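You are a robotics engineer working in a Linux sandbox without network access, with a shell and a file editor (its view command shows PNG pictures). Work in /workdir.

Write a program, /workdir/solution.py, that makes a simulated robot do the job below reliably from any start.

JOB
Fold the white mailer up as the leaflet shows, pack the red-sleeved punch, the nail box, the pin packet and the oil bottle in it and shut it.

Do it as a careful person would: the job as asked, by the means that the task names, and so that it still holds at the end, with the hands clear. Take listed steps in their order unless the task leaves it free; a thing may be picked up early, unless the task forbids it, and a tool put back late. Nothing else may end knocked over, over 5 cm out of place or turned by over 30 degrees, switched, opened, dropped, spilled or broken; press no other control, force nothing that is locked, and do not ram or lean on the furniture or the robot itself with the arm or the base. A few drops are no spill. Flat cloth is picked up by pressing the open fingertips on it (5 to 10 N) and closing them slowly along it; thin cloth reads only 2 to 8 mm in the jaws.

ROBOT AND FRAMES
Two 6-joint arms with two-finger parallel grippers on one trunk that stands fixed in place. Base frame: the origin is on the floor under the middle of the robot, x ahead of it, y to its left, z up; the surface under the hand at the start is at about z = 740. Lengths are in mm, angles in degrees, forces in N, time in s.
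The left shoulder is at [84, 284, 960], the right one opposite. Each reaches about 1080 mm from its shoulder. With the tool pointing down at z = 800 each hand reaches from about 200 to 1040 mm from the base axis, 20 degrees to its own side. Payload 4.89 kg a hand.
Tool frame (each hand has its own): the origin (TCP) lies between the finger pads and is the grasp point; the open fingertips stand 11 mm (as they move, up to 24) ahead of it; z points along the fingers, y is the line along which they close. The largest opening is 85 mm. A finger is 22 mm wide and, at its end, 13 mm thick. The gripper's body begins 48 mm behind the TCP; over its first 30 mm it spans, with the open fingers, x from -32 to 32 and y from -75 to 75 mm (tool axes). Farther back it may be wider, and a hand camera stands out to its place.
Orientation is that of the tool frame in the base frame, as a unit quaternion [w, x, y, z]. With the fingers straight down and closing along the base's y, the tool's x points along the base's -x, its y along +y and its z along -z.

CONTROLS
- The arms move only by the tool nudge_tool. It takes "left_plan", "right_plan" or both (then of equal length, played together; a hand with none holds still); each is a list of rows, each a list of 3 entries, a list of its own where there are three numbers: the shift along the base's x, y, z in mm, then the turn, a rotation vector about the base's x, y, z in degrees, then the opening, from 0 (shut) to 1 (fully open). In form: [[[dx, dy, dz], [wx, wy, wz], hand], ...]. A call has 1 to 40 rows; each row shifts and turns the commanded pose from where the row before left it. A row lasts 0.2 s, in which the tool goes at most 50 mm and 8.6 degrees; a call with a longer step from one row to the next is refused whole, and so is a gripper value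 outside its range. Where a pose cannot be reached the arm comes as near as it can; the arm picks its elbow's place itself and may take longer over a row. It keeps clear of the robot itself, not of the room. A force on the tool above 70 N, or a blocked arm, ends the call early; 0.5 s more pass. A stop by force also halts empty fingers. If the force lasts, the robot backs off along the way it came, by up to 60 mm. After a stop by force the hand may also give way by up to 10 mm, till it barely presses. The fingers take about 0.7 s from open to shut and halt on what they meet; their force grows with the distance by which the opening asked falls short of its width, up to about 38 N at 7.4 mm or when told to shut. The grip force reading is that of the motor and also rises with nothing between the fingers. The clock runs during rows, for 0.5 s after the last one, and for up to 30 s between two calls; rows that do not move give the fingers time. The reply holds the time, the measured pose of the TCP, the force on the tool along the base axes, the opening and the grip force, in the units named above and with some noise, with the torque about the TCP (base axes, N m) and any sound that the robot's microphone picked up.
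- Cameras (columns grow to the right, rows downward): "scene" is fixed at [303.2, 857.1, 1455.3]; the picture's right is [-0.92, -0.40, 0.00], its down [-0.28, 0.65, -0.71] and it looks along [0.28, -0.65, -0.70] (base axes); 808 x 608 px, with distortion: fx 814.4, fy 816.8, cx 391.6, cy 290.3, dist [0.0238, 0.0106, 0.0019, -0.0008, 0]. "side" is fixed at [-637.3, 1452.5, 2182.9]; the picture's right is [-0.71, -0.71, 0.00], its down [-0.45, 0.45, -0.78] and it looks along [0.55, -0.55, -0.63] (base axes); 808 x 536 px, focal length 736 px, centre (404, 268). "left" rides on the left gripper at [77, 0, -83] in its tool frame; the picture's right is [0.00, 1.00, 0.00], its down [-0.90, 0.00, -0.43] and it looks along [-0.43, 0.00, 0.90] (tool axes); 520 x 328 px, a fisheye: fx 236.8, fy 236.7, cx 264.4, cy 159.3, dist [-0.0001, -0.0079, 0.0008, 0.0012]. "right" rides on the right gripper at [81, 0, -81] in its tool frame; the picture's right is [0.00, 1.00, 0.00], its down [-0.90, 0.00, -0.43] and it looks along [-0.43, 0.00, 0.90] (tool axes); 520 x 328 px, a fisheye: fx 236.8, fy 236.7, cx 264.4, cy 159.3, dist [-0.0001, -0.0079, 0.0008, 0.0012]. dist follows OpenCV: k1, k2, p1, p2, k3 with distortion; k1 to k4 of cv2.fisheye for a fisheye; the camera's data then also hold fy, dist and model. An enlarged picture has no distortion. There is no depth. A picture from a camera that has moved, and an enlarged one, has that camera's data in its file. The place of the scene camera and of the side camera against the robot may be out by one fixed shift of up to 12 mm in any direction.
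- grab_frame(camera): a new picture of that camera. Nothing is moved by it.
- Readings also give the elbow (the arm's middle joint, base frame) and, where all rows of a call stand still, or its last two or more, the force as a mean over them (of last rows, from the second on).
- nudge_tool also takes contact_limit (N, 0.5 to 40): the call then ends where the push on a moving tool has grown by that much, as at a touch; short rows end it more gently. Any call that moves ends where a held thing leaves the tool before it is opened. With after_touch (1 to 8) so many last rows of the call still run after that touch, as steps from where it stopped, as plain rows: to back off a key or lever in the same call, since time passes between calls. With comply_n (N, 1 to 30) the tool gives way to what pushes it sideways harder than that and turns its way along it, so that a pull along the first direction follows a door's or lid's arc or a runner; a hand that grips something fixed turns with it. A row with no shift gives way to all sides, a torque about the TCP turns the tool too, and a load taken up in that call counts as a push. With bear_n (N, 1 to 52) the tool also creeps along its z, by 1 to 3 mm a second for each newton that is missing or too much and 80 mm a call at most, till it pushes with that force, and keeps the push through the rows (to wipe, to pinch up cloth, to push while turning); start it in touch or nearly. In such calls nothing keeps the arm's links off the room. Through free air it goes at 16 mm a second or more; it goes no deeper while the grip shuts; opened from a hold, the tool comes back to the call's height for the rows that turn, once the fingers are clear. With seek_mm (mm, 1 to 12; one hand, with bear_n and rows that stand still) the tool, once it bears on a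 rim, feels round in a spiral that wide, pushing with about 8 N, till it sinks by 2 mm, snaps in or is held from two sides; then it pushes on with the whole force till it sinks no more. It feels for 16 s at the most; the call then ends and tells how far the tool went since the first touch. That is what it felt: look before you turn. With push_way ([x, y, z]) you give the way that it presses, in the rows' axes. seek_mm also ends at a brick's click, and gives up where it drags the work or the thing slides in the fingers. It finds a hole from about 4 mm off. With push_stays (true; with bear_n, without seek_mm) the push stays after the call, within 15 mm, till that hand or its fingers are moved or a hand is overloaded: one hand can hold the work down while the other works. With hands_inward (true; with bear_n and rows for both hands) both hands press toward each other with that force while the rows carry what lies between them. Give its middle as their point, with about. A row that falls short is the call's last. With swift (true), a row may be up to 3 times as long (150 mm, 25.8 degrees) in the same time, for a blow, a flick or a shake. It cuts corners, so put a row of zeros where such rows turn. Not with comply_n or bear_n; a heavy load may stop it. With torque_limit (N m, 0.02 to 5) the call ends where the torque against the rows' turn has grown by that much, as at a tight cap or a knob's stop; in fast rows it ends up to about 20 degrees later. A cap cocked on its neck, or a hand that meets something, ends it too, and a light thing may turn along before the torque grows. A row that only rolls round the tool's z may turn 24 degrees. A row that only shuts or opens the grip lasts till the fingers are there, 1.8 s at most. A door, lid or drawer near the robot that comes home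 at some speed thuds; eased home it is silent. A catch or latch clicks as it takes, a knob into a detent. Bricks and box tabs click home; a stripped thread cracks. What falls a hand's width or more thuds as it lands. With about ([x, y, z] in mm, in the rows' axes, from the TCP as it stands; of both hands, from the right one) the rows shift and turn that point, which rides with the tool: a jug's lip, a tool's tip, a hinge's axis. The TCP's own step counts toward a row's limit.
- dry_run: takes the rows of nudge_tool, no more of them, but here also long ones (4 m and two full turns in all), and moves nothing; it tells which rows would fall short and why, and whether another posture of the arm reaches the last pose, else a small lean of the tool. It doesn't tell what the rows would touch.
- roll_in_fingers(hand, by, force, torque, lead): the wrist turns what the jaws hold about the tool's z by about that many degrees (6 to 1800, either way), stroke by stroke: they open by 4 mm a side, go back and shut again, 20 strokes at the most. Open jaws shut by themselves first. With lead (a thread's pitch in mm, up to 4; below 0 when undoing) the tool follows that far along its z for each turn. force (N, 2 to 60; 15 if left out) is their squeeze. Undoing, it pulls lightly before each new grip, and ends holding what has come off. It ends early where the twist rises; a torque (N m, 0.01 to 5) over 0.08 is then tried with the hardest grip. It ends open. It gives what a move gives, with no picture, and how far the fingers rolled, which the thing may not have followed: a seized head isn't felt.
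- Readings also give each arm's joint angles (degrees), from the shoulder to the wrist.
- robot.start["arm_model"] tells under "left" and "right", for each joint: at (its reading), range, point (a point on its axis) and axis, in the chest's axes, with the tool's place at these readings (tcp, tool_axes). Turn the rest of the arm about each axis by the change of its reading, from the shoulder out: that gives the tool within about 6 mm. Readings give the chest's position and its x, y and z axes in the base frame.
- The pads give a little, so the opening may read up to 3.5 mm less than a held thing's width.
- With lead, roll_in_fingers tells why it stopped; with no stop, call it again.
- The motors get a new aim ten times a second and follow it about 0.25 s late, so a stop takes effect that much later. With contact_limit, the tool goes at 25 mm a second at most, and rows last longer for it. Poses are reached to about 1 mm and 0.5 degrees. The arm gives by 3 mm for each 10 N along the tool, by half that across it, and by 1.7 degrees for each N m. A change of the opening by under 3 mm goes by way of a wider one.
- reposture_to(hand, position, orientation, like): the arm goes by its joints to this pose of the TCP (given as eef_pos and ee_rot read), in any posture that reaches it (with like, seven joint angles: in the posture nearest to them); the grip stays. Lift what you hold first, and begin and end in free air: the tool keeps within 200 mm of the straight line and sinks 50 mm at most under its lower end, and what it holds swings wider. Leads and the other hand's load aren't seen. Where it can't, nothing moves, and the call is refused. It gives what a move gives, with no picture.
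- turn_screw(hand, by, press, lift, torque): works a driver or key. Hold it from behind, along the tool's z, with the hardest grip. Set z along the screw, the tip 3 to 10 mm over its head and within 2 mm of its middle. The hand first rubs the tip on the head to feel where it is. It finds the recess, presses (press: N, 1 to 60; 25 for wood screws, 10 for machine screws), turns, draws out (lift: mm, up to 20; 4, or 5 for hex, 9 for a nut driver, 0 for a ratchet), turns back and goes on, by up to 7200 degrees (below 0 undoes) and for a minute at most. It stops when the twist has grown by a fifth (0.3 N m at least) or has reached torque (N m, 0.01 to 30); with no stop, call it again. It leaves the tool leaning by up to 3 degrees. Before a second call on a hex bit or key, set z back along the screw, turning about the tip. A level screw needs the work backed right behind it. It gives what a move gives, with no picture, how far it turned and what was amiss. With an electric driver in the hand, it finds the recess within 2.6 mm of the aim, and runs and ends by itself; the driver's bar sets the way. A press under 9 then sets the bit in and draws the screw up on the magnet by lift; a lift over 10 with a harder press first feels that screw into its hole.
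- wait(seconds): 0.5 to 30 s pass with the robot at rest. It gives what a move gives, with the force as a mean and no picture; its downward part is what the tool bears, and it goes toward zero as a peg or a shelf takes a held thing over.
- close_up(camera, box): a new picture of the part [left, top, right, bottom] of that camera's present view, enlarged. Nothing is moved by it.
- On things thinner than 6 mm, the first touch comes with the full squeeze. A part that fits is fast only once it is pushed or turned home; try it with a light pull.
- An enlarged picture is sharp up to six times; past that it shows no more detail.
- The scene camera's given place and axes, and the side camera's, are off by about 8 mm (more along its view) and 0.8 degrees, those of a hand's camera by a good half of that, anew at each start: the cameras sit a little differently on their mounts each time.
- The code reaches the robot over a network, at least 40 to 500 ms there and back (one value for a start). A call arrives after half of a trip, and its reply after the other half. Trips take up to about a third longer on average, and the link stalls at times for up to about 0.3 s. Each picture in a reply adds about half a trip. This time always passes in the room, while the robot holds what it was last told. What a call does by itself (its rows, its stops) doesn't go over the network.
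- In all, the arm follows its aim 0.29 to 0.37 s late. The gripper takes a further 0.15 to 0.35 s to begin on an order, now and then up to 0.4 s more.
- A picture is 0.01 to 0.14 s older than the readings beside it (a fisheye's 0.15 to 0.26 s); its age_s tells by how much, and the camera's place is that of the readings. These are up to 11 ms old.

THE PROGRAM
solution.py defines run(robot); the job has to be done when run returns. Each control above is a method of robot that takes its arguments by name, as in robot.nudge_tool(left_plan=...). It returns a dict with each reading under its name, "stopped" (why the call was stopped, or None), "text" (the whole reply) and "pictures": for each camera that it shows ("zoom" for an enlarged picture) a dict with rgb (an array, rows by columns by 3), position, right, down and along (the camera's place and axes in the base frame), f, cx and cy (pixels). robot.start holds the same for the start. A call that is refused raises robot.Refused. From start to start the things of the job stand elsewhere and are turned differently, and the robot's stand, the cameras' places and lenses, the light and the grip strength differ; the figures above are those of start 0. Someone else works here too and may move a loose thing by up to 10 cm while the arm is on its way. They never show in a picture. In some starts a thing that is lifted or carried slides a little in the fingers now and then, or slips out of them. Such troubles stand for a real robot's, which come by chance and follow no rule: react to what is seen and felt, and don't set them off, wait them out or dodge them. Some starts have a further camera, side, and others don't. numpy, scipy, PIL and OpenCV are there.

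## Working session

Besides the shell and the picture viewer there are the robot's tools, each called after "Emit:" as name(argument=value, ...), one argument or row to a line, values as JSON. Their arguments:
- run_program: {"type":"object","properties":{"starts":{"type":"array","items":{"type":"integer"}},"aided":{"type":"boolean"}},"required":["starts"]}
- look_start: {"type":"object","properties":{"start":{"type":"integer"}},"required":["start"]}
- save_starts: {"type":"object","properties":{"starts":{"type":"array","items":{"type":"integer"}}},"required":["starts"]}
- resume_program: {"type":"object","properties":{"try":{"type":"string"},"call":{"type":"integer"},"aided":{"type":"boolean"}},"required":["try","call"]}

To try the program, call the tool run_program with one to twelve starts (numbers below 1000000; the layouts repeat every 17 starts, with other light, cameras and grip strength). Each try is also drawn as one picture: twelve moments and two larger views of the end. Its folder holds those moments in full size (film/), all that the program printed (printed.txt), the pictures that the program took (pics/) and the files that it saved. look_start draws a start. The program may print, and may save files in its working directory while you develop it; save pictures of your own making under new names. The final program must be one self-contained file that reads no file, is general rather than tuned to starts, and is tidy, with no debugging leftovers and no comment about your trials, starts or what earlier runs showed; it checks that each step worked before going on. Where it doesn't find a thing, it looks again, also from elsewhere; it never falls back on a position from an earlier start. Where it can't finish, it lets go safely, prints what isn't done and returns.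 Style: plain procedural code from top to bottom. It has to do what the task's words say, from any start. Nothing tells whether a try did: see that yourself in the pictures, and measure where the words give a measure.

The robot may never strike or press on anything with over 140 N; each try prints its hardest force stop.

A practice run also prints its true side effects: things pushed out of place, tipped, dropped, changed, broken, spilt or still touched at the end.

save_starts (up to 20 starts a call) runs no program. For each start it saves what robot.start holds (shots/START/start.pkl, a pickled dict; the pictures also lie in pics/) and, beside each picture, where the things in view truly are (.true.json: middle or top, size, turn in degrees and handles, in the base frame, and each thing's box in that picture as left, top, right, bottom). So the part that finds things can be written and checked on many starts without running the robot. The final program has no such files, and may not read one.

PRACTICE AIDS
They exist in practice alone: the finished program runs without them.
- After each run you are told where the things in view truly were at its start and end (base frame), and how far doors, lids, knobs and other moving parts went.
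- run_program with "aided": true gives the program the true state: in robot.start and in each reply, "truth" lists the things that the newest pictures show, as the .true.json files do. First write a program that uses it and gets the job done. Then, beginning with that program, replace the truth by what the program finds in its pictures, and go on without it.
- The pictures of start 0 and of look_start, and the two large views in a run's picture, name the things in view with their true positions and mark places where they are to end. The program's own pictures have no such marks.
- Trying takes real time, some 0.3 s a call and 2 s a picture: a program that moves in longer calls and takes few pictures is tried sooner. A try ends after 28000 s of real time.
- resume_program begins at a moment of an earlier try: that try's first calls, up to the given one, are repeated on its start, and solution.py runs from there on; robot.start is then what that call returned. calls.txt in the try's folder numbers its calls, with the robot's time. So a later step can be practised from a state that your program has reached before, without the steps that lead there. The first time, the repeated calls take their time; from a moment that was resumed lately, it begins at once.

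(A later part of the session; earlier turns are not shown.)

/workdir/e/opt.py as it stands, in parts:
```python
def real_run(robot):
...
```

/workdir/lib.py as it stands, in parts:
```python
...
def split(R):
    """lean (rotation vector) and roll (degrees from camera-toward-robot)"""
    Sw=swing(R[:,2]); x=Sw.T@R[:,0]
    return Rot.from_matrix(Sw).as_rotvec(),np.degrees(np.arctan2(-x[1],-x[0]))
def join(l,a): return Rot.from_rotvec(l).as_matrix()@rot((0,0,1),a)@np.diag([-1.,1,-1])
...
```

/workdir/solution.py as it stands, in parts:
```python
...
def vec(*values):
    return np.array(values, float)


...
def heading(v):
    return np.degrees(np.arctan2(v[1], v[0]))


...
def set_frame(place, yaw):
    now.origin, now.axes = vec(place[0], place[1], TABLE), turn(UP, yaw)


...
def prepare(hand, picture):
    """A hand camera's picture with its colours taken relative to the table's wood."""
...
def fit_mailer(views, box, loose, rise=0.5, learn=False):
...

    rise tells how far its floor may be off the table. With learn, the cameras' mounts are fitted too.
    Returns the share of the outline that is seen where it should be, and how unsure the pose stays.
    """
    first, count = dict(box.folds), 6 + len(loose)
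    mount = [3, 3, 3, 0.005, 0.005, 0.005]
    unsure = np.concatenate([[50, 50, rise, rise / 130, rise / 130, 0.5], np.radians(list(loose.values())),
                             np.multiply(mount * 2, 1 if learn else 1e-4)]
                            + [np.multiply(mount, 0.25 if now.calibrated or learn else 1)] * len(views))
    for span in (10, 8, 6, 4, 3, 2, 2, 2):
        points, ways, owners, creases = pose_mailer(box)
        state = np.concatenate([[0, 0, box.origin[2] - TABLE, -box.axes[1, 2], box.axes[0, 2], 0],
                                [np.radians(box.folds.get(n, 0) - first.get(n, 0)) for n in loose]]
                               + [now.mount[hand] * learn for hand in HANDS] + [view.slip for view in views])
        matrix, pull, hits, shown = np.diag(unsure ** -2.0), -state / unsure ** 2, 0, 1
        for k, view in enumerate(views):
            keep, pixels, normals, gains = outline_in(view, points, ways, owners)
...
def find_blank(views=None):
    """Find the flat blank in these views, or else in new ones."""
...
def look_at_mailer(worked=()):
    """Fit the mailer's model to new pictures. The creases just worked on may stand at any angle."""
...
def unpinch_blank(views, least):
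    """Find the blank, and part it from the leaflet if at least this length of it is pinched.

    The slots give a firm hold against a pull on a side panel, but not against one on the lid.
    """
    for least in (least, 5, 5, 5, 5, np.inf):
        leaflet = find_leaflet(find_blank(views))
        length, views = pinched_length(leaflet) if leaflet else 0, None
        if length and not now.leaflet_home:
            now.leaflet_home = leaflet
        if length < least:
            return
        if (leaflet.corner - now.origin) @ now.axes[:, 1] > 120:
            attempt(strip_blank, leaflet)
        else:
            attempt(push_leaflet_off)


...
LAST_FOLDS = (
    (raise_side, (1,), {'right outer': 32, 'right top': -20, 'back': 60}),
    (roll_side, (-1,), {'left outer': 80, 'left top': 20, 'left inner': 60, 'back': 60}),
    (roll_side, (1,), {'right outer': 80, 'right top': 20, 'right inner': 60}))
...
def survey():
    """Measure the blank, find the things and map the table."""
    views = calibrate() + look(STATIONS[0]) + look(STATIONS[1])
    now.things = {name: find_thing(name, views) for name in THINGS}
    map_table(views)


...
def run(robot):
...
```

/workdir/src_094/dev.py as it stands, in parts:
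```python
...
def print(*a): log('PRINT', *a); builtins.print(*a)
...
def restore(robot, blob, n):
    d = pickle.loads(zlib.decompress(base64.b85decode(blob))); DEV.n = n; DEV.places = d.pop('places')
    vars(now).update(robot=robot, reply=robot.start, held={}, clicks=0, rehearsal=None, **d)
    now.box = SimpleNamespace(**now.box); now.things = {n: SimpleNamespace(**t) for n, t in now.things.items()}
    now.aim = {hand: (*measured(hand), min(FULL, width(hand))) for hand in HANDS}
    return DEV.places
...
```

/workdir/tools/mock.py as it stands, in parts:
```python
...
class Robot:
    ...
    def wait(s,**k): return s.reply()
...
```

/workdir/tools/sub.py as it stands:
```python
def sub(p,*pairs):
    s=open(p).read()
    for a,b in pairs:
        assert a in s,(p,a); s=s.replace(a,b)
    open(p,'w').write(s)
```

View /workdir/runs/094_start79/film.png

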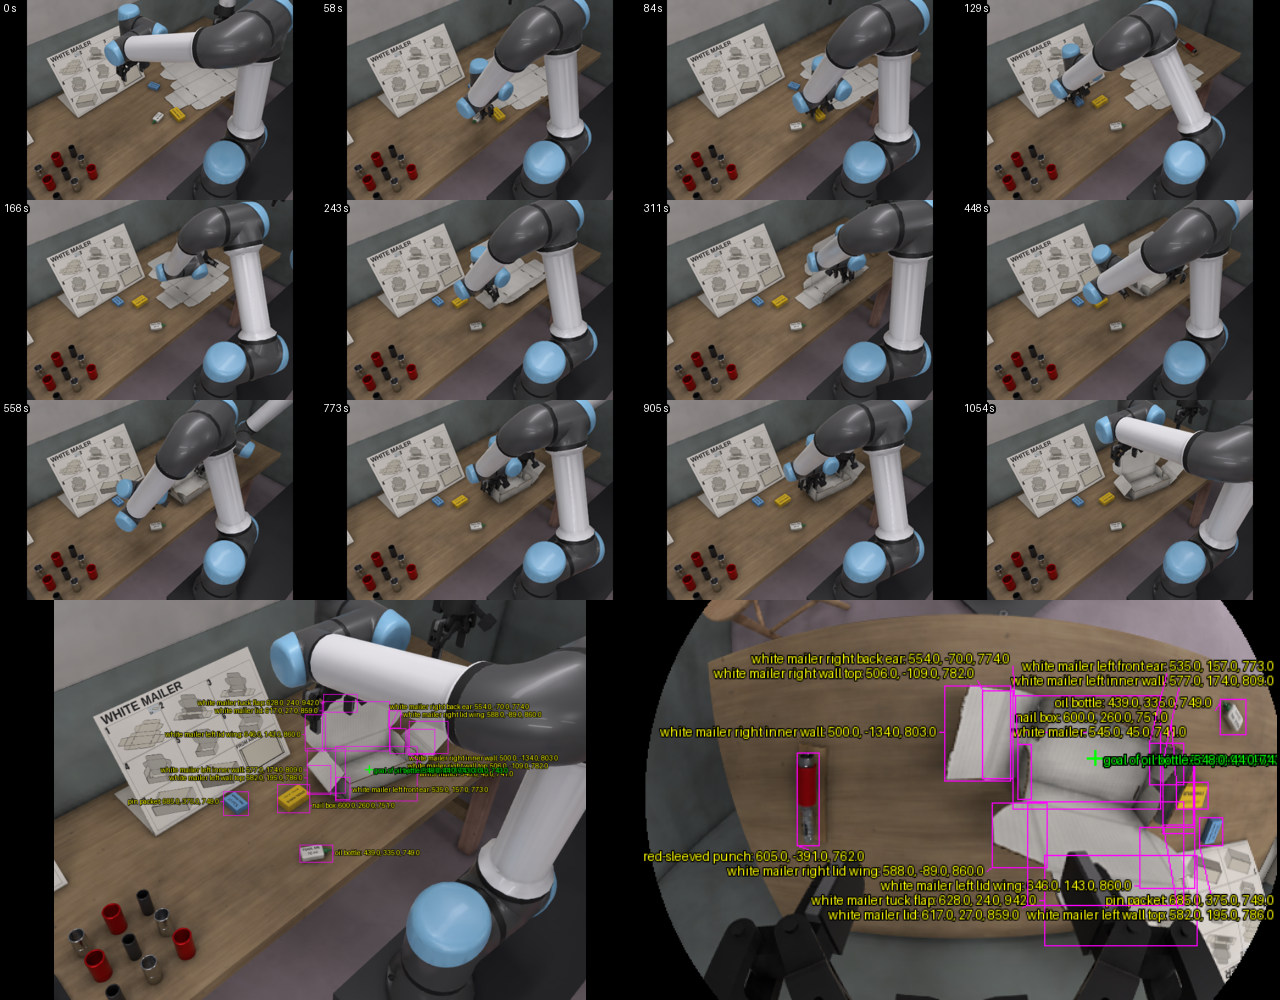

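View /workdir/runs/094_start87/film.png

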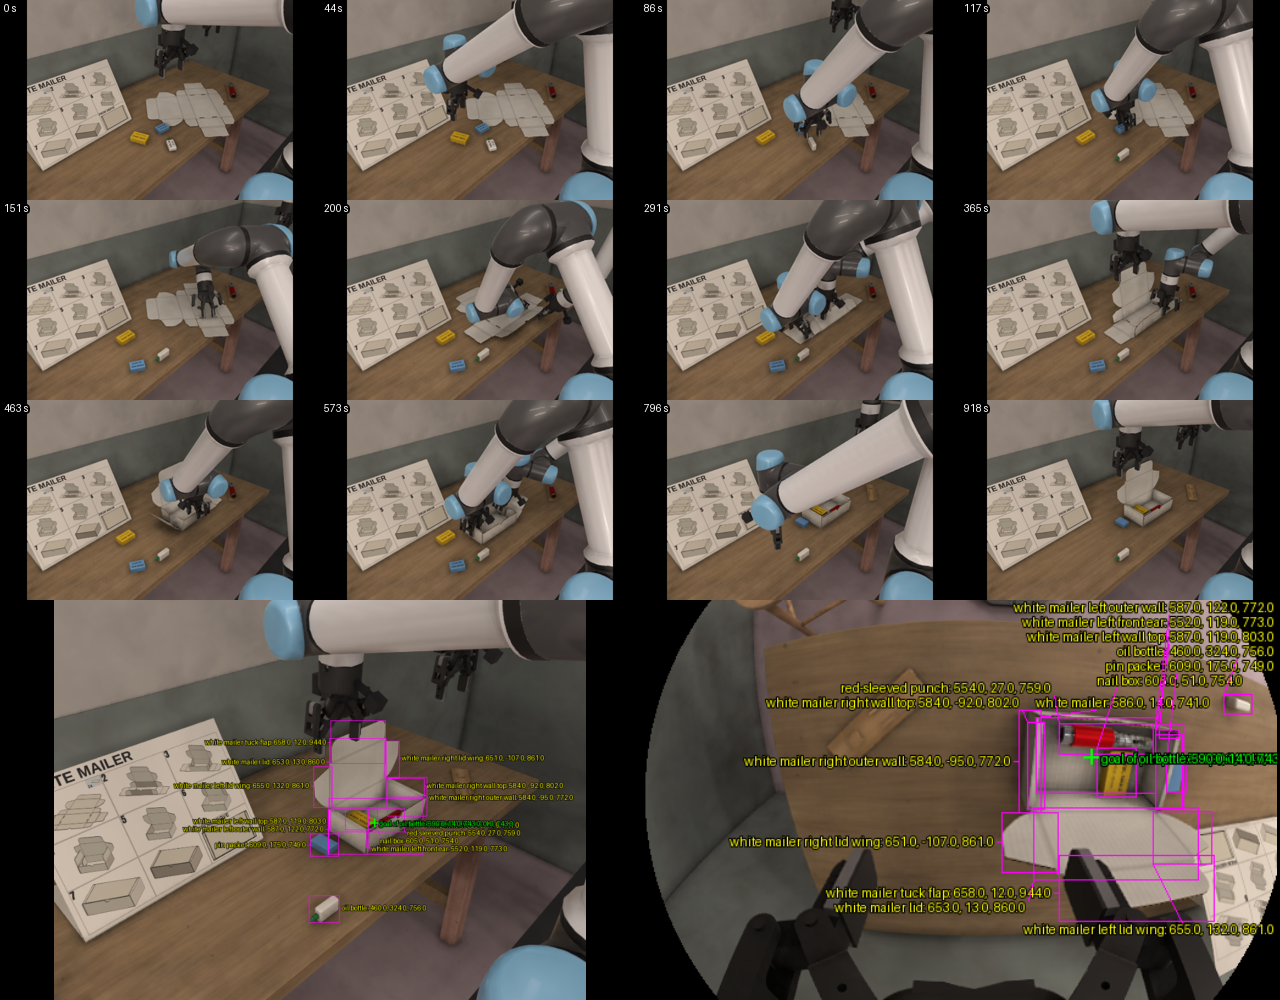

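```bash
cd /workdir; ls runs/094_start79 runs/094_start79/film; ls runs/094_start79/pics | grep png | tr '\n' ' '; tail -75 runs/094_start79/calls.txt | cut -c1-210
```

```text
runs/094_start79:
calls.txt
film
film.png
pics
printed.txt
solution.py

runs/094_start79/film:
00_0s.png
01_58s.png
02_84s.png
03_129s.png
04_166s.png
05_243s.png
06_311s.png
07_448s.png
08_558s.png
09_773s.png
10_905s.png
11_1054s.png
000_left.png 000_right.png 000_scene.png 000_side.png 003_left.png 004_right.png 007_left.png 008_right.png 010_left.png 011_right.png 014_left.png 015_right.png 018_left.png 019_right.png 022_left.png 035_left.png 047_left.png 053_left.png 056_left.png 068_left.png 069_right.png 081_left.png 082_right.png 104_left.png 105_right.png 122_left.png 123_right.png 138_left.png 139_right.png 152_left.png 153_right.png 169_left.png 170_right.png 181_left.png 182_right.png 198_left.png 199_right.png 222_left.png 223_right.png 246_left.png 247_right.png 270_left.png 271_right.png 293_left.png 294_right.png 317_left.png 318_right.png 340_left.png 341_right.png 357_left.png 358_right.png 380_left.png 381_right.png 256 830.1 s nudge_tool
257 834.6 s nudge_tool
258 838.9 s nudge_tool
259 844.7 s nudge_tool
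260 846.5 s nudge_tool
261 850.6 s nudge_tool
262 852.8 s nudge_tool
263 855.0 s nudge_tool
264 857.1 s nudge_tool
265 859.3 s nudge_tool
266 860.9 s nudge_tool
267 863.6 s nudge_tool
268 867.0 s nudge_tool
269 867.3 s grab_frame
270 867.7 s grab_frame
271 873.2 s nudge_tool
272 876.4 s nudge_tool
273 880.2 s nudge_tool
274 882.1 s nudge_tool
275 884.2 s nudge_tool
276 888.8 s nudge_tool
277 894.5 s nudge_tool
278 896.7 s nudge_tool
279 901.2 s nudge_tool
280 905.4 s nudge_tool
281 911.6 s nudge_tool
282 913.4 s nudge_tool
283 918.0 s nudge_tool
284 920.1 s nudge_tool
285 922.3 s nudge_tool
286 924.4 s nudge_tool
287 926.5 s nudge_tool
288 928.1 s nudge_tool
289 930.6 s nudge_tool
290 934.0 s nudge_tool
291 934.3 s grab_frame
292 934.7 s grab_frame
293 941.9 s nudge_tool
294 945.2 s nudge_tool
295 948.6 s nudge_tool
296 950.6 s nudge_tool
297 952.8 s nudge_tool
298 957.3 s nudge_tool
299 963.1 s nudge_tool
300 965.2 s nudge_tool
301 970.5 s nudge_tool
302 973.8 s nudge_tool
303 978.6 s nudge_tool
304 982.3 s nudge_tool
305 985.9 s nudge_tool
306 989.0 s nudge_tool
307 989.3 s grab_frame
308 989.7 s grab_frame
309 994.1 s nudge_tool
310 997.5 s nudge_tool
311 1000.2 s nudge_tool
312 1002.2 s nudge_tool
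313 1004.3 s nudge_tool
314 1008.9 s nudge_tool
315 1014.6 s nudge_tool
316 1016.7 s nudge_tool
317 1021.3 s nudge_tool
318 1024.6 s nudge_tool
319 1030.3 s nudge_tool
320 1032.1 s nudge_tool
321 1036.3 s nudge_tool
322 1038.4 s nudge_tool
323 1040.6 s nudge_tool
324 1042.7 s nudge_tool
325 1044.9 s nudge_tool
326 1046.4 s nudge_tool
327 1049.7 s nudge_tool
328 1053.1 s nudge_tool
329 1053.4 s grab_frame
330 1053.8 s grab_frame
```

```bash
cd /workdir && cat > tools/mont.py <<'EOF'
import sys
from PIL import Image, ImageDraw
d=sys.argv[1]; names=sys.argv[2:]
box=(110,20,420,250); sc=1.35
w,h=int((box[2]-box[0])*sc),int((box[3]-box[1])*sc); cols=4 if len(names)>6 else 3
M=Image.new('RGB',(w*cols,h*((len(names)+cols-1)//cols)))
for i,n in enumerate(names):
    im=Image.open(f'{d}/pics/{n}.png').convert('RGB').crop(box).resize((w,h),Image.LANCZOS)
    ImageDraw.Draw(im).text((4,4),n,fill='yellow'); M.paste(im,(i%cols*w,i//cols*h))
M.save('v/s.png')
EOF
python3 tools/mont.py runs/094_start79 152_left 169_left 181_left 198_left 198_left 199_right 222_left 223_right 246_left 247_right 270_left 271_right; sed -n 140,215p runs/094_start79/calls.txt | awk '{printf "%s:%s%s ", $1,$2, ($4=="grab_frame"?"*":"")}'; cat runs/094_start79/printed.txt
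```

```text
140:481.1 141:483.6 142:487.1 143:492.1 144:492.4* 145:493.0* 146:497.7 147:500.0 148:504.6 149:506.8 150:511.8 151:513.1 152:515.4 153:517.5 154:526.6 155:528.5 156:530.6 157:533.8 158:538.7 159:539.1* 160:539.5* 161:543.8 162:547.1 163:549.8 164:551.7 165:553.8 166:558.4 167:564.2 168:566.3 169:571.5 170:575.5 171:581.5 172:583.2 173:587.3 174:589.5 175:591.7 176:593.8 177:596.0 178:597.5 179:600.1 180:603.5 181:603.7* 182:604.2* 183:610.4 184:613.7 185:616.4 186:618.3 187:620.4 188:625.0 189:630.9 190:633.0 191:637.5 192:640.9 193:647.5 194:649.2 195:653.8 196:656.0 197:658.2 198:660.3 199:662.4 200:663.9 201:666.5 202:669.8 203:670.1* 204:670.5* 205:674.8 206:678.1 207:680.8 208:682.8 209:684.9 210:689.5 211:695.2 212:697.4 213:701.9 214:705.3 215:710.5 shift_thing: the left hand met something in its way
roll_side: the left hand missed the double wall
Stopped because not folded far enough: left outer. Not done: folding the mailer, packing the punch, packing the nail box, packing the pin packet, packing the oil bottle, shutting the lid.
```

View /workdir/v/s.png

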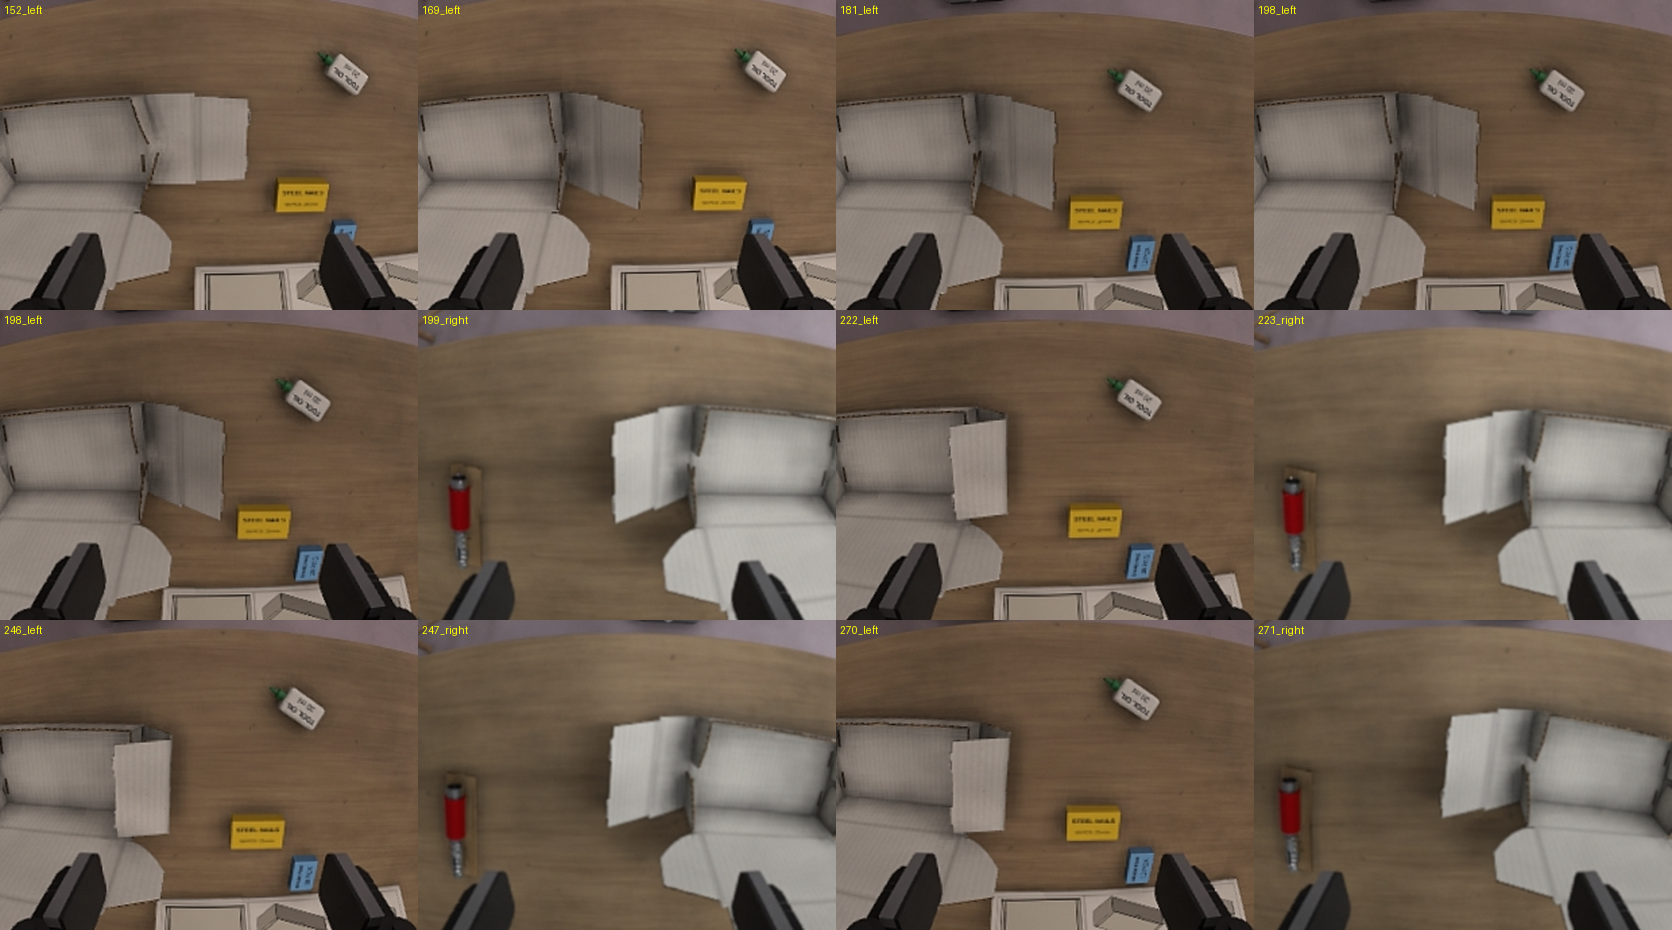

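```bash
cd /workdir && cat src/dev.py | cut -c1-260 | head -120; cat tools/res.py | cut -c1-200
```

```text
# DEV
import zlib, base64, pickle, builtins, sys, time, traceback, copy
DEV = SimpleNamespace(T={}, n=0, data=[], scene=None, t=0, truth=False, extra=False, shots=True, stop=None, probe=())
TN = {'front': 'front wall', 'back': 'back wall', 'lid': 'lid', 'tuck': 'tuck flap'}
for _s in ('left ', 'right '):
    TN.update({_s + a: _s + b for a, b in (('front ear', 'front ear'), ('back ear', 'back ear'), ('wing', 'lid wing'), ('outer', 'outer wall'), ('top', 'wall top'), ('inner', 'inner wall'))})
ab = lambda n: ''.join(w[0] for w in n.split()) if ' ' in n else n[:2]
def log(*a):
    with open('log.txt', 'a') as f: f.write(f'{DEV.n} {DEV.t:.0f}s ' + ' '.join(str(x) for x in a) + '\n')
def print(*a): log('PRINT', *a); builtins.print(*a)
def fm(v, d=0): return ','.join(f'{x:.{d}f}' for x in v)
def probe(s, pt):
    if DEV.scene is None: DEV.scene = s.r.grab_frame(camera='scene')['pictures']['scene']
    c = DEV.scene; d = now.origin + now.axes @ pt[:3] - c['position']; z = d @ c['along']; t = DEV.t
    x, y, w = c['cx'] + c['f'] * (d @ c['right']) / z, c['cy'] + c['f'] * (d @ c['down']) / z, c['f'] * pt[3] / z
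    s.note(dict(s.r.close_up(camera='scene', box=[int(b) for b in (x - w, y - .75 * w, x + w, y + .75 * w)]), t=t))
class Proxy:
    def __init__(s, r): s.r = r; s.start = r.start; s.Refused = r.Refused; s.note(r.start)
    def note(s, r):
        DEV.t = r.get('t', DEV.t)
        for t in r.get('truth') or []: DEV.T[t['name'].replace('white mailer ', '').replace('red-sleeved ', '')] = dict(t, t=DEV.t)
    def __getattr__(s, k):
        def call(**kw):
            r = getattr(s.r, k)(**kw); DEV.n += 1; s.note(r)
            if k == 'nudge_tool':
                for pt in DEV.probe: probe(s, pt)
                f = sys._getframe(); names = []
                while f: names.append(f'{f.f_code.co_name}:{f.f_lineno}'); f = f.f_back
                at_ = '<'.join(n for n in names[2:5] if not n.startswith(('<', 'dev_')))
                extra = [l[:150] for l in r['text'].split('\n') if not re.match(r"(t:|(left|right)(_| joints allow)|chest|stops so far|stopped|hardest press|$)", l)]
                if r['stopped'] or extra: log('   *', at_, str(r['stopped'] or '')[11:80], *extra)
                with open('trace.txt', 'a') as f:
                    o = f'{DEV.n} {at_}'
                    for h in HANDS:
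                        w, x, y, z = r[h + '_ee_rot']; R = Rotation.from_quat([x, y, z, w]).as_matrix(); B, O = getattr(now, 'axes', np.eye(3)), getattr(now, 'origin', 0)
                        o += f" |{h[0].upper() if h + '_plan' in kw else h[0]} {fm(B.T @ (r[h + '_eef_pos'] + R[:, 2] * finger_reach(min(85, r[h + '_width'])) - O))} w{r[h + '_width']} F{fm(B.T @ r[h + '_contact_force'])}"
                    m = DEV.T.get('white mailer')
                    if m: o += f" M{fm(B.T @ (m['centre'] - O * np.ones(3)))} y{m['yaw']:.0f} t{m['tilt']} " + ' '.join(f"{ab(n)}{DEV.T[t]['now']:.0f}" for n, t in TN.items() if t in DEV.T and DEV.T[t]['t'] == DEV.t and abs(DEV.T[t]['now']) > 2)
                    f.write(o + '\n')
            return r
        return call
def scene_shot(half=230):
    if not DEV.shots: return
    if DEV.scene is None: DEV.scene = now.robot.grab_frame(camera='scene')['pictures']['scene']
    c = DEV.scene; d = getattr(now, 'origin', vec(600, 0, 740)) + 60 * UP - c['position']; z = d @ c['along']
    x, y, w = c['cx'] + c['f'] * (d @ c['right']) / z, c['cy'] + c['f'] * (d @ c['down']) / z, c['f'] * half / z; H, W = c['rgb'].shape[:2]
    try: now.robot.close_up(camera='scene', box=[int(b) for b in (max(0, x - w), max(0, y - .75 * w), min(W, x + w), min(H, y + .75 * w))])
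    except Exception as e: log('no shot', e)
def true_box():
    m = DEV.T.get('white mailer')
    return m and SimpleNamespace(origin=vec(*m['centre'][:2], TABLE), axes=turn(UP, m['yaw']), folds={n: DEV.T[t]['now'] for n, t in TN.items() if t in DEV.T})
def report(tag, worked=()):
    t, b = true_box(), now.box
    s = f"{tag} at {fm(b.origin[:2])} {heading(b.axes[:, 0]):.1f}"
    if t:
        s += f" err {fm(t.axes.T @ (b.origin - t.origin) * (1, 1, 1), 1)} {wrap(heading(b.axes[:, 0]) - heading(t.axes[:, 0])):.1f}"
        s += ' ' + ' '.join(f"{ab(n)}={b.folds.get(n, 0):.0f}/{t.folds[n]:.0f}" for n in t.folds if n in worked or abs(b.folds.get(n, 0) - t.folds[n]) > 6)
    else: s += ' ' + ' '.join(f"{ab(n)}={b.folds.get(n, 0):.0f}" for n in worked)
    log(s, ' '.join(DEV.fits)); DEV.fits = []
DEV.fits = []
def hook(name):
    def deco(g):
        f = globals()[name]
        def dev_call(*a, **k): return f(*a, **k) if now.rehearsal is not None else g(f, *a, **k)
        dev_call.__name__ = name; globals()[name] = dev_call
    return deco
def dump():
    with open('data.pkl', 'ab') as f:
        while DEV.data: pickle.dump(DEV.data.pop(0), f)
def plain(o): return {k: copy.deepcopy(v) for k, v in vars(o).items()}
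@hook('fit_mailer')
def dev_fit(f, *a, **k):
    r = f(*a, **k); DEV.fits.append(f'[{r[0]:.2f} {r[1]:.1f}]'); return r
@hook('snap')
def dev_snap(f, hand):
    v = f(hand); DEV.data.append(dict(kind='view', n=DEV.n, hand=hand, pic=v.lens, T=copy.deepcopy(DEV.T), t=DEV.t)); return v
@hook('look_at_mailer')
def dev_look(f, worked=()):
    prior = plain(now.box); prior.update(origin=now.origin, axes=now.axes)
    DEV.data.append(dict(kind='look', n=DEV.n, prior=prior, worked=list(worked), mount=copy.deepcopy(now.mount)))
    if DEV.truth:
        views = look(beside_mailer(0)); box = now.box; box.origin, box.axes = now.origin, now.axes
        search_mailer(views, box, 12, 4, 4); search_folds(views, box, list(worked)); fit_mailer(views, box, {n: 8 if n in worked else 2 for n in list(PANELS)[1:]})
        if DEV.extra: look(beside_mailer(70))
        scene_shot(); report('look', worked); now.box = true_box(); set_frame(now.box.origin, heading(now.box.axes[:, 0])); dump(); return views
    try: views = f(worked)
    finally: report('look', worked); dump()
    keep_state()
    return views
@hook('find_blank')
def dev_find(f, views=None):
    try: return f(views)
    finally: report('find'); dump()
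@hook('calibrate')
def dev_cal(f, *a):
    DEV.data.append(dict(kind='calibrate', n=DEV.n))
    try: return f(*a)
    finally: report('calibrate'); dump()
def thing_err(name, t):
    T = DEV.T.get(name); s = f'{name} {fm(t.centre[:2])} m{t.misfit:.1f} h{t.size[2]}'
    return s + (f" err {fm((turn(UP, T['yaw']).T @ (t.centre - T['centre']))[:2] + ({'punch': 27, 'oil bottle': 10}.get(name, 0), 0), 1)} {wrap(heading(t.way) - T['yaw']):.0f}" if T else '')
@hook('spot_thing')
def dev_spot(f, name, views, near=None):
    t = f(name, views, near)
    if t is None or near is not None: log('  spot', thing_err(name, t) if t else name + ' NONE')
    return t
@hook('map_table')
def dev_map(f, views):
    f(views); log('things', ' | '.join(thing_err(n, t) for n, t in now.things.items()))
    DEV.data.append(dict(kind='map', fixed=now.fixed, inland=now.inland, things={n: plain(t) for n, t in now.things.items()}, box=plain(now.box))); dump()
@hook('choose_place')
def dev_place(f, *a):
    v = f(*a); log('place', fm(v)); return v
@hook('shift_thing')
def dev_shift(f, *a):
    log('shift', a[0], fm(a[1][:2]), f'{heading(a[2]):.0f}'); f(*a)
@hook('withdraw')
def dev_withdraw(f):
"""res.py RUN CALL 'code' -> e/opt.py that resumes with the state kept last at or before CALL+8"""
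import sys,glob,pickle,base64,zlib
run,call,code=sys.argv[1],int(sys.argv[2]),sys.argv[3]
S=[]
with open(glob.glob(f'runs/{run}*/states.pkl')[0],'rb') as f:
    while True:
        try: S.append(pickle.load(f))
        except EOFError: break
n,b=[s for s in S if s[0]<=call+8][-1]; print('state of call',n,[s[0] for s in S])
open('e/opt.py','w').write(f"def real_run(robot):\n    first, second, third = restore(robot, {base64.b85encode(b)!r}, {call})\n"+''.join('    '+l+'\n' for l in code.split('\n')))
```

```bash
cd /workdir && cat > tools/state.py <<'EOF'
"""offline replay of the vision of a clean run. from state import *; replay(run)"""
import sys,glob,json,numpy as np,importlib.util,pickle,zlib,base64,copy
sys.path.insert(0,'tools')
from PIL import Image
spec=importlib.util.spec_from_file_location('S','solution.py'); S=importlib.util.module_from_spec(spec); spec.loader.exec_module(S)
now=S.now
def load(f):
    d=json.load(open(f[:-4]+'.json')); d={k:(np.array(v) if isinstance(v,list) else v) for k,v in d.items()}; d['rgb']=np.array(Image.open(f).convert('RGB')); return d
def pics(run):
    return [(int(f.split('/')[-1].split('_')[0]),f.split('_')[-1][:-4],f) for f in sorted(glob.glob(f'runs/{run}/pics/*.png')) if f.endswith(('left.png','right.png'))]
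Q=[]
def fake_look(stations):
    out=[]
    for h in stations:
        n,hand,f=Q.pop(0); assert hand==h,(n,hand,h); out.append(S.prepare(h,load(f)))
    return out
S.look=fake_look
def begin(run):
    vars(now).update(wood={},mount={h:np.zeros(6) for h in S.HANDS},calibrated=False,side=1,things={},leaflet_home=None,rehearsal=None,held={})
    Q[:]=pics(run); S.find_blank(fake_look(S.HANDS))
    while not (Q[0][1]=='left' and Q[1][1]=='right'): Q.pop(0)
    S.survey()
def seek(run,n): Q[:]=[p for p in pics(run) if p[0]>=n]
def blob(places=None):
    plain=lambda o:{k:copy.deepcopy(v) for k,v in vars(o).items()}
    d={k:copy.deepcopy(v) for k,v in vars(now).items() if k in ('mount','wood','calibrated','fixed','inland','origin','axes','side','leaflet_home')}
    d.update(box=plain(now.box),things={n:plain(t) for n,t in now.things.items()},places=places or (0,0,0))
    return base64.b85encode(zlib.compress(pickle.dumps(d)))
def write_opt(call,code,places=None):
    open('e/opt.py','w').write(f"def real_run(robot):\n    first, second, third = restore(robot, {blob(places)!r}, {call})\n"+''.join('    '+l+'\n' for l in code.split('\n')))
def show(): print(now.origin.round(1),round(S.heading(now.axes[:,0]),1),{k:round(v) for k,v in now.box.folds.items() if abs(v)>2})
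EOF
cat > /tmp/s79.py <<'EOF'
import sys; sys.path.insert(0,'tools')
from state import *
R='094_start79'; begin(R); show(); print(now.mount)
now.box.folds={'front':86,'back':85,'left front ear':86,'left back ear':80,'right front ear':86,'right back ear':80,'left outer':40,'right outer':40}
S.set_frame((570,40),-90)
seek(R,198); S.look_at_mailer({'right outer':32,'right top':-20,'back':60,'left outer':30}); show()
write_opt(160,"DEV.shots=False\nDEV.probe=[vec(-105,0,40,110)]\nattempt(roll_side,-1)\nDEV.probe=()\nlook_at_mailer(LAST_FOLDS[1][2])")
for n in (222,246,270,293,317,340,357,380):
    now.box.folds.update({'left '+p:89 for p in ('outer','top','inner','front ear','back ear')},back=87)
    seek(R,n); S.look_at_mailer(S.LAST_FOLDS[1][2]); show()
EOF
python3 /tmp/s79.py
```

```text
[475.3 -43.7 740.3] -97.3 {}
{'left': array([-1.87668895e+00,  2.95992940e+00,  4.12364619e+00, -1.47694827e-03,
        1.89520493e-03,  6.69631128e-04]), 'right': array([ 2.27587769e+00, -2.04880839e+00,  7.44972070e+00,  4.76089834e-03,
        4.07263149e-03,  3.47510619e-03])}
[522.7  43.3 740. ] -96.2 {'right outer': 39, 'right top': 4, 'back': 84, 'left outer': 70, 'front': 85, 'left front ear': 85, 'left back ear': 82, 'right front ear': 86, 'right back ear': 81}
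[513.1  39.3 740. ] -92.4 {'left outer': 52, 'left top': 61, 'left inner': 82, 'back': 84, 'right outer': 39, 'right top': 4, 'front': 86, 'left front ear': 89, 'left back ear': 89, 'right front ear': 86, 'right back ear': 81}
[520.1  41.8 740. ] -94.8 {'left outer': 53, 'left top': 45, 'left inner': 78, 'back': 85, 'right outer': 39, 'right top': 4, 'front': 87, 'left front ear': 89, 'left back ear': 89, 'right front ear': 86, 'right back ear': 81, 'right wing': -3}
[523.8  44.2 740. ] -96.8 {'left outer': 53, 'left top': 53, 'left inner': 81, 'back': 85, 'right outer': 38, 'right top': 4, 'front': 89, 'left front ear': 89, 'left back ear': 89, 'right front ear': 86, 'right back ear': 82, 'tuck': -2, 'right wing': -4}
[529.2  44.5 740. ] -99.0 {'left outer': 45, 'left top': 55, 'left inner': 85, 'back': 84, 'right outer': 38, 'right top': 4, 'front': 89, 'left front ear': 89, 'left back ear': 89, 'right front ear': 86, 'right back ear': 82, 'tuck': -2, 'right wing': -4}
[533.1  44.9 740. ] -100.4 {'left outer': 44, 'left top': 24, 'left inner': 82, 'back': 84, 'right outer': 38, 'right top': 4, 'front': 89, 'left front ear': 89, 'left back ear': 89, 'right front ear': 86, 'right back ear': 83, 'right wing': -3}
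[538.7  44.9 740. ] -102.1 {'left outer': 43, 'left top': 57, 'left inner': 87, 'back': 84, 'right outer': 38, 'right top': 4, 'front': 89, 'left front ear': 89, 'left back ear': 89, 'right front ear': 86, 'right back ear': 83, 'right wing': -3}
[542.5  44.3 740. ] -103.5 {'left outer': 48, 'left top': 80, 'left inner': 89, 'back': 84, 'right outer': 39, 'right top': 3, 'front': 87, 'left front ear': 89, 'left back ear': 89, 'right front ear': 86, 'right back ear': 84, 'right wing': -2}
[545.4  44.  740. ] -104.4 {'left outer': 41, 'left top': 88, 'left inner': 75, 'back': 84, 'right outer': 38, 'right top': 3, 'front': 87, 'left front ear': 89, 'left back ear': 89, 'right front ear': 86, 'right back ear': 84, 'tuck': -2}
```

```bash
cd /workdir && sed -i 's/S.set_frame((570,40),-90)/S.set_frame((510,40),-90)/; s/for n in (222.*/for n in ():/' /tmp/s79.py && python3 /tmp/s79.py | tail -1; ./mk2 src/dev.py e/opt.py; grep -h "place" runs/090_start62/log.txt; sed -n '/look.*lo=/p' runs/090_start62/log.txt | cut -c1-200
```

```text
[508.   37.3 740. ] -90.7 {'right outer': 42, 'right top': 3, 'back': 76, 'left outer': 42, 'front': 87, 'left front ear': 86, 'left back ear': 80, 'right front ear': 86, 'right back ear': 81}
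1915 solution.py
15 28s place 520,-20
15 28s place 510,30
15 28s place 590,30
127 424s look at 520,-16 -89.8 err -0.0,-0.2,-0.2 0.2 ba=78/77 lo=43/43 lt=4/1 [0.95 0.7]
173 561s look at 510,30 -91.6 err 1.1,-1.3,-0.4 -0.6 ba=87/86 lo=89/90 lt=89/88 li=89/91 rbe=81/90 [0.97 0.7]
```

Emit:
resume_program(
  try="094_start79",
  call=160,
  aided=true,
)

```text
start 79: the program ran to its end; ended at 541 s after 0 calls; force stops 0; side effects: none; picture: runs/095_start79/film.png
truly, at the start (base frame, mm): white mailer middle [475.0, -44.0, 741.0], turned -97.0 degrees; red-sleeved punch middle [605.0, -391.0, 762.0], turned -13.0 degrees; white mailer inside top [479.0, -44.0, 743.0], turned -97.0 degrees; nail box middle [427.0, 222.0, 751.0], turned -10.0 degrees; pin packet middle [646.0, 170.0, 749.0], turned -161.0 degrees; oil bottle middle [475.0, 308.0, 749.0], turned 102.0 degrees; white mailer right back ear middle [546.0, -185.0, 741.0], turned to 0.0 degrees (shut 90.0, open 0.0); white mailer right outer wall middle [458.0, -182.0, 741.0], turned to -0.0 degrees (shut 90.0, open 0.0); white mailer right wall top middle [454.0, -215.0, 741.0], turned to 0.0 degrees (shut 90.0, open 0.0); white mailer right inner wall middle [450.0, -248.0, 741.0], turned to 0.0 degrees (shut 90.0, open 0.0); white mailer right lid wing middle [637.0, -184.0, 741.0], turned to 0.0 degrees (shut 90.0, open 0.0); white mailer back wall middle [564.0, -55.0, 741.0], turned to -0.0 degrees (shut 90.0, open 0.0); leaflet middle [830.0, 364.0, 873.0], turned -89.0 degrees; white mailer right front ear middle [371.0, -163.0, 742.0], turned to -0.0 degrees (shut 90.0, open 0.0); white mailer lid middle [651.0, -65.0, 741.0], turned to -0.0 degrees (shut 90.0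, open 0.0); white mailer left inner wall middle [500.0, 161.0, 741.0], turned to 0.0 degrees (shut 90.0, open 0.0)
truly, at the end (base frame, mm): white mailer middle [510.0, 41.0, 741.0], turned -91.0 degrees; red-sleeved punch middle [605.0, -391.0, 762.0], turned -13.0 degrees; white mailer inside top [514.0, 41.0, 743.0], turned -91.0 degrees; nail box middle [610.0, 298.0, 751.0], turned 90.0 degrees; pin packet middle [686.0, 375.0, 749.0], turned -180.0 degrees; oil bottle middle [439.0, 334.0, 749.0], turned -120.0 degrees; white mailer left lid wing middle [600.0, 160.0, 857.0], turned to -0.1 degrees (shut 90.0, open 0.0); white mailer right lid wing middle [598.0, -79.0, 857.0], turned to 0.1 degrees (shut 90.0, open 0.0); white mailer left inner wall middle [511.0, 221.0, 808.0], turned to 1.3 degrees (shut 90.0, open 0.0); white mailer right inner wall middle [508.0, -140.0, 807.0], turned to 1.3 degrees (shut 90.0, open 0.0); white mailer tuck flap middle [620.0, 40.0, 938.0], turned to 1.1 degrees (shut 90.0, open 0.0); white mailer left wall top middle [511.0, 197.0, 784.0], turned to 1.2 degrees (shut 90.0, open 0.0); white mailer right wall top middle [508.0, -116.0, 784.0], turned to 1.3 degrees (shut 90.0, open 0.0); white mailer left front ear middle [475.0, 147.0, 773.0], turned to 88.5 degrees (shut 90.0, open 0.0); white mailer right front ear middle [473.0, -66.0, 773.0], turned to 85.5 degrees (shut 90.0, open 0.0); white mailer left outer wall middle [511.0, 172.0, 762.0], turned to 41.7 degrees (shut 90.0, open 0.0)
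truly, parts that move: white mailer right back ear turns from 90 (shut) to 0 (open) degrees: 0 at the start, 0 to 0 on the way, 0 at the end; white mailer right outer wall turns from 90 (shut) to 0 (open) degrees: -0 at the start, -0 to -0 on the way, -0 at the end; white mailer right wall top turns from 90 (shut) to 0 (open) degrees: 0 at the start, 0 to 0 on the way, 0 at the end; white mailer right inner wall turns from 90 (shut) to 0 (open) degrees: 0 at the start, 0 to 0 on the way, 0 at the end; white mailer right lid wing turns from 90 (shut) to 0 (open) degrees: 0 at the start, 0 to 0 on the way, 0 at the end; white mailer back wall turns from 90 (shut) to 0 (open) degrees: -0 at the start, -0 to -0 on the way, -0 at the end; white mailer right front ear turns from 90 (shut) to 0 (open) degrees: -0 at the start, -0 to -0 on the way, -0 at the end; white mailer lid turns from 90 (shut) to 0 (open) degrees: -0 at the start, -0 to -0 on the way, -0 at the end
CRASH
```

```bash
cd /workdir && tail -20 runs/095_start79/log.txt | cut -c1-200
```

```text
160 0s ^^^^^^^^^^^^^^^^^^^^^^^^^^^^^^^^^^^^^^^^^^^^^^^^^^^^^^^^^^^^^^^^^^^^^^^^^^^^^^^^^^^^^^^^^^^^^^^^^^^^^^^^^^^^^^^^^^^^^^^^^^^^^^^^^^^^^^^^^^^^^^^^^^^^^^^^^^^^^^^^^^^^^^^^^^^^^^^^^^^^^^^^^^^^^^^^^
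  File "solution.py", line 1901, in restore
    now.aim = {hand: (*measured(hand), min(FULL, width(hand))) for hand in HANDS}
                       ~~~~~~~~^^^^^^
  File "solution.py", line 165, in measured
    w, x, y, z = now.reply[hand + '_ee_rot']
                 ~~~~~~~~~^^^^^^^^^^^^^^^^^^
KeyError: 'left_ee_rot'
```

```bash
cd /workdir && python3 - <<'EOF'
exec(open('tools/sub.py').read())
sub('src/dev.py',("reply=robot.start, held={}, clicks=0, rehearsal=None, **d)","reply=robot.start if 'left_ee_rot' in robot.start else robot.wait(seconds=0.5), held={}, clicks=0, rehearsal=None, **d)"))
EOF
./mk2 src/dev.py e/opt.py
```

```text
1915 solution.py
```

Emit:
resume_program(
  try="094_start79",
  call=160,
  aided=true,
)

```text
start 79: the program ran to its end; ended at 612 s after 41 calls; force stops 0; side effects: none; picture: runs/096_start79/film.png
truly, at the start (base frame, mm): white mailer middle [475.0, -44.0, 741.0], turned -97.0 degrees; red-sleeved punch middle [605.0, -391.0, 762.0], turned -13.0 degrees; white mailer inside top [479.0, -44.0, 743.0], turned -97.0 degrees; nail box middle [427.0, 222.0, 751.0], turned -10.0 degrees; pin packet middle [646.0, 170.0, 749.0], turned -161.0 degrees; oil bottle middle [475.0, 308.0, 749.0], turned 102.0 degrees; white mailer right back ear middle [546.0, -185.0, 741.0], turned to 0.0 degrees (shut 90.0, open 0.0); white mailer right outer wall middle [458.0, -182.0, 741.0], turned to -0.0 degrees (shut 90.0, open 0.0); white mailer right wall top middle [454.0, -215.0, 741.0], turned to 0.0 degrees (shut 90.0, open 0.0); white mailer right inner wall middle [450.0, -248.0, 741.0], turned to 0.0 degrees (shut 90.0, open 0.0); white mailer right lid wing middle [637.0, -184.0, 741.0], turned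 to 0.0 degrees (shut 90.0, open 0.0); white mailer back wall middle [564.0, -55.0, 741.0], turned to -0.0 degrees (shut 90.0, open 0.0); leaflet middle [830.0, 364.0, 873.0], turned -89.0 degrees; white mailer right front ear middle [371.0, -163.0, 742.0], turned to -0.0 degrees (shut 90.0, open 0.0); white mailer lid middle [651.0, -65.0, 741.0], turned to -0.0 degrees (shut 90.0, open 0.0); white mailer left inner wall middle [500.0, 161.0, 741.0], turned to 0.0 degrees (shut 90.0, open 0.0)
truly, at the end (base frame, mm): white mailer middle [513.0, 39.0, 741.0], turned -92.0 degrees; red-sleeved punch middle [605.0, -391.0, 762.0], turned -13.0 degrees; white mailer inside top [517.0, 39.0, 743.0], turned -92.0 degrees; nail box middle [610.0, 298.0, 751.0], turned 90.0 degrees; pin packet middle [686.0, 375.0, 749.0], turned -180.0 degrees; oil bottle middle [439.0, 334.0, 749.0], turned -120.0 degrees; white mailer right lid wing middle [574.0, -83.0, 861.0], turned to 0.1 degrees (shut 90.0, open 0.0); white mailer left lid wing middle [583.0, 156.0, 861.0], turned to -0.1 degrees (shut 90.0, open 0.0); white mailer right inner wall middle [506.0, -142.0, 807.0], turned to 1.2 degrees (shut 90.0, open 0.0); white mailer tuck flap middle [582.0, 36.0, 944.0], turned to 1.0 degrees (shut 90.0, open 0.0); white mailer left wall top middle [517.0, 144.0, 802.0], turned to 90.7 degrees (shut 90.0, open 0.0); white mailer right wall top middle [507.0, -118.0, 784.0], turned to 1.2 degrees (shut 90.0, open 0.0); white mailer left front ear middle [482.0, 145.0, 773.0], turned to 89.5 degrees (shut 90.0, open 0.0); white mailer right front ear middle [473.0, -67.0, 773.0], turned to 85.3 degrees (shut 90.0, open 0.0); white mailer lid middle [579.0, 36.0, 860.0], turned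 to 0.3 degrees (shut 90.0, open 0.0); white mailer left outer wall middle [517.0, 147.0, 772.0], turned to 89.5 degrees (shut 90.0, open 0.0)
truly, parts that move: white mailer right back ear turns from 90 (shut) to 0 (open) degrees: 0 at the start, 0 to 0 on the way, 0 at the end; white mailer right outer wall turns from 90 (shut) to 0 (open) degrees: -0 at the start, -0 to -0 on the way, -0 at the end; white mailer right wall top turns from 90 (shut) to 0 (open) degrees: 0 at the start, 0 to 0 on the way, 0 at the end; white mailer right inner wall turns from 90 (shut) to 0 (open) degrees: 0 at the start, 0 to 0 on the way, 0 at the end; white mailer right lid wing turns from 90 (shut) to 0 (open) degrees: 0 at the start, 0 to 0 on the way, 0 at the end; white mailer back wall turns from 90 (shut) to 0 (open) degrees: -0 at the start, -0 to -0 on the way, -0 at the end; white mailer right front ear turns from 90 (shut) to 0 (open) degrees: -0 at the start, -0 to -0 on the way, -0 at the end; white mailer lid turns from 90 (shut) to 0 (open) degrees: -0 at the start, -0 to -0 on the way, -0 at the end
```

```bash
cd /workdir; cat runs/096_start79/log.txt | cut -c1-200; cut -d' ' -f1,3- runs/096_start79/trace.txt | cut -c1-200; ls runs/096_start79/pics | grep png | tr '\n' ' '
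```

```text
175 598s    * bear:270<roll_side:1035<attempt:319  heard: click, click
182 611s look at 513,38 -92.5 err 0.9,0.2,-0.6 -0.5 ba=88/86 lo=90/90 lt=89/91 li=89/89 rbe=81/89 [0.91 0.7]
162 |l -190,-43,291 w85.3 F0,2,0 |R 109,15,90 w31.5 F0,1,0 M-4,2,1 y-91 t0 fr84 ba75 rfe86 rbe82 ro41
163 |l -190,-43,291 w85.3 F-0,0,-0 |R 112,30,34 w31.5 F0,0,0 M-4,2,1 y-91 t0 fr84 ba75 rfe86 rbe82 ro41
164 |l -190,-43,291 w85.3 F0,-0,1 |R 107,31,32 w2.8 F0,-1,-0 M0,4,1 y-92 t0 fr84 ba75 rfe85 rbe89 ro41
165 |l -190,-43,291 w85.3 F-0,0,0 |R 106,24,26 w2.8 F-0,0,0 M-1,3,2 y-92 t0 fr84 ba85 rfe85 rbe89 ro41
166 |l -190,-43,291 w85.3 F1,-0,-1 |R 106,24,27 w2.8 F1,-2,7 M-1,4,2 y-92 t0 fr84 ba86 rfe85 rbe89 ro41
167 |L -171,1,65 w37.8 F-0,0,0 |r 105,24,27 w2.8 F1,-1,8 M-2,4,2 y-92 t0 lfe88 lo64 rfe85 rbe89 ro41
168 |L -122,1,70 w38.2 F0,1,3 |r 106,24,27 w2.8 F2,-0,8 M-1,3,1 y-91 t0 lfe89 lbe88 lo82 lt76 li9 rfe85 rbe90 ro41
169 |L -120,1,62 w39.8 F5,-2,21 |r 106,24,27 w2.8 F1,-1,7 M-1,3,1 y-91 t0 lfe88 lbe88 lo81 lt91 li12 rfe85 rbe90 ro41
170 |L -87,-2,38 w55.6 F-1,-1,2 |r 106,24,27 w2.8 F-1,1,8 M-1,3,1 y-91 t0 lfe90 lbe90 lo90 lt95 li25 rfe85 rbe90 ro41
171 |L -99,-2,13 w30.5 F1,1,1 |r 106,24,27 w2.8 F0,-0,7 M-1,3,2 y-91 t0 lfe90 lbe90 lo90 lt98 li61 rfe85 rbe89 ro41
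172 |L -105,-2,20 w9.7 F-3,-1,-0 |r 105,25,27 w3.1 F3,1,8 M-1,4,3 y-91 t1 lfe90 lbe90 lo90 lt70 li110 rfe85 rbe90 ro41
173 |L -106,-1,20 w9.7 F-5,-7,17 |r 105,25,27 w3.1 F1,2,7 M-1,5,1 y-92 t0 lfe90 lbe90 lo90 lt71 li109 rfe85 rbe89 ro41
174 |L -101,-1,66 w0.0 F-0,-0,1 |r 105,25,27 w3.1 F1,1,7 M-1,5,2 y-91 t0 lfe90 lbe90 lo90 lt79 li100 rfe85 rbe90 ro41
175 |L -100,-2,64 w0.0 F4,-1,11 |r 105,25,27 w3.1 F0,2,8 M-1,4,1 y-92 t0 lfe90 lbe90 lo90 lt81 li98 rfe85 rbe89 ro41
176 |L -100,-1,64 w0.0 F4,-2,19 |r 105,25,27 w3.1 F1,2,7 M-1,4,1 y-92 t0 lfe90 lbe90 lo90 lt84 li96 rfe85 rbe89 ro41
177 |L -100,-1,63 w0.0 F5,-5,30 |r 105,25,27 w3.1 F0,-1,8 M-1,4,1 y-92 t0 lfe90 lbe90 lo90 lt91 li90 rfe85 rbe89 ro41
178 |L -104,-3,81 w0.0 F0,1,0 |r 105,25,27 w3.1 F0,-2,8 M-1,5,2 y-92 t0 lfe90 lo90 lt91 li89 rfe85 rbe89 ro41
179 |l -103,-3,81 w0.0 F0,-1,0 |R 106,27,133 w13.8 F-0,-0,0 M-2,5,1 y-92 t0 lfe90 lbe90 lo90 lt91 li89
180 |L -189,-42,291 w85.0 F2,-1,-1 |R 189,-38,292 w85.2 F0,-1,-0 M-2,5,1 y-92 t0 lfe90 lo90 lt91 rfe85
201_right.png 204_scene.png 205_zoom.png 207_zoom.png 209_zoom.png 211_zoom.png 213_zoom.png 215_zoom.png 217_zoom.png 219_zoom.png 222_zoom.png 224_zoom.png 226_zoom.png 228_zoom.png 230_zoom.png 232_zoom.png 234_zoom.png 236_zoom.png 238_zoom.png 241_zoom.png 243_left.png 244_right.png 
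```

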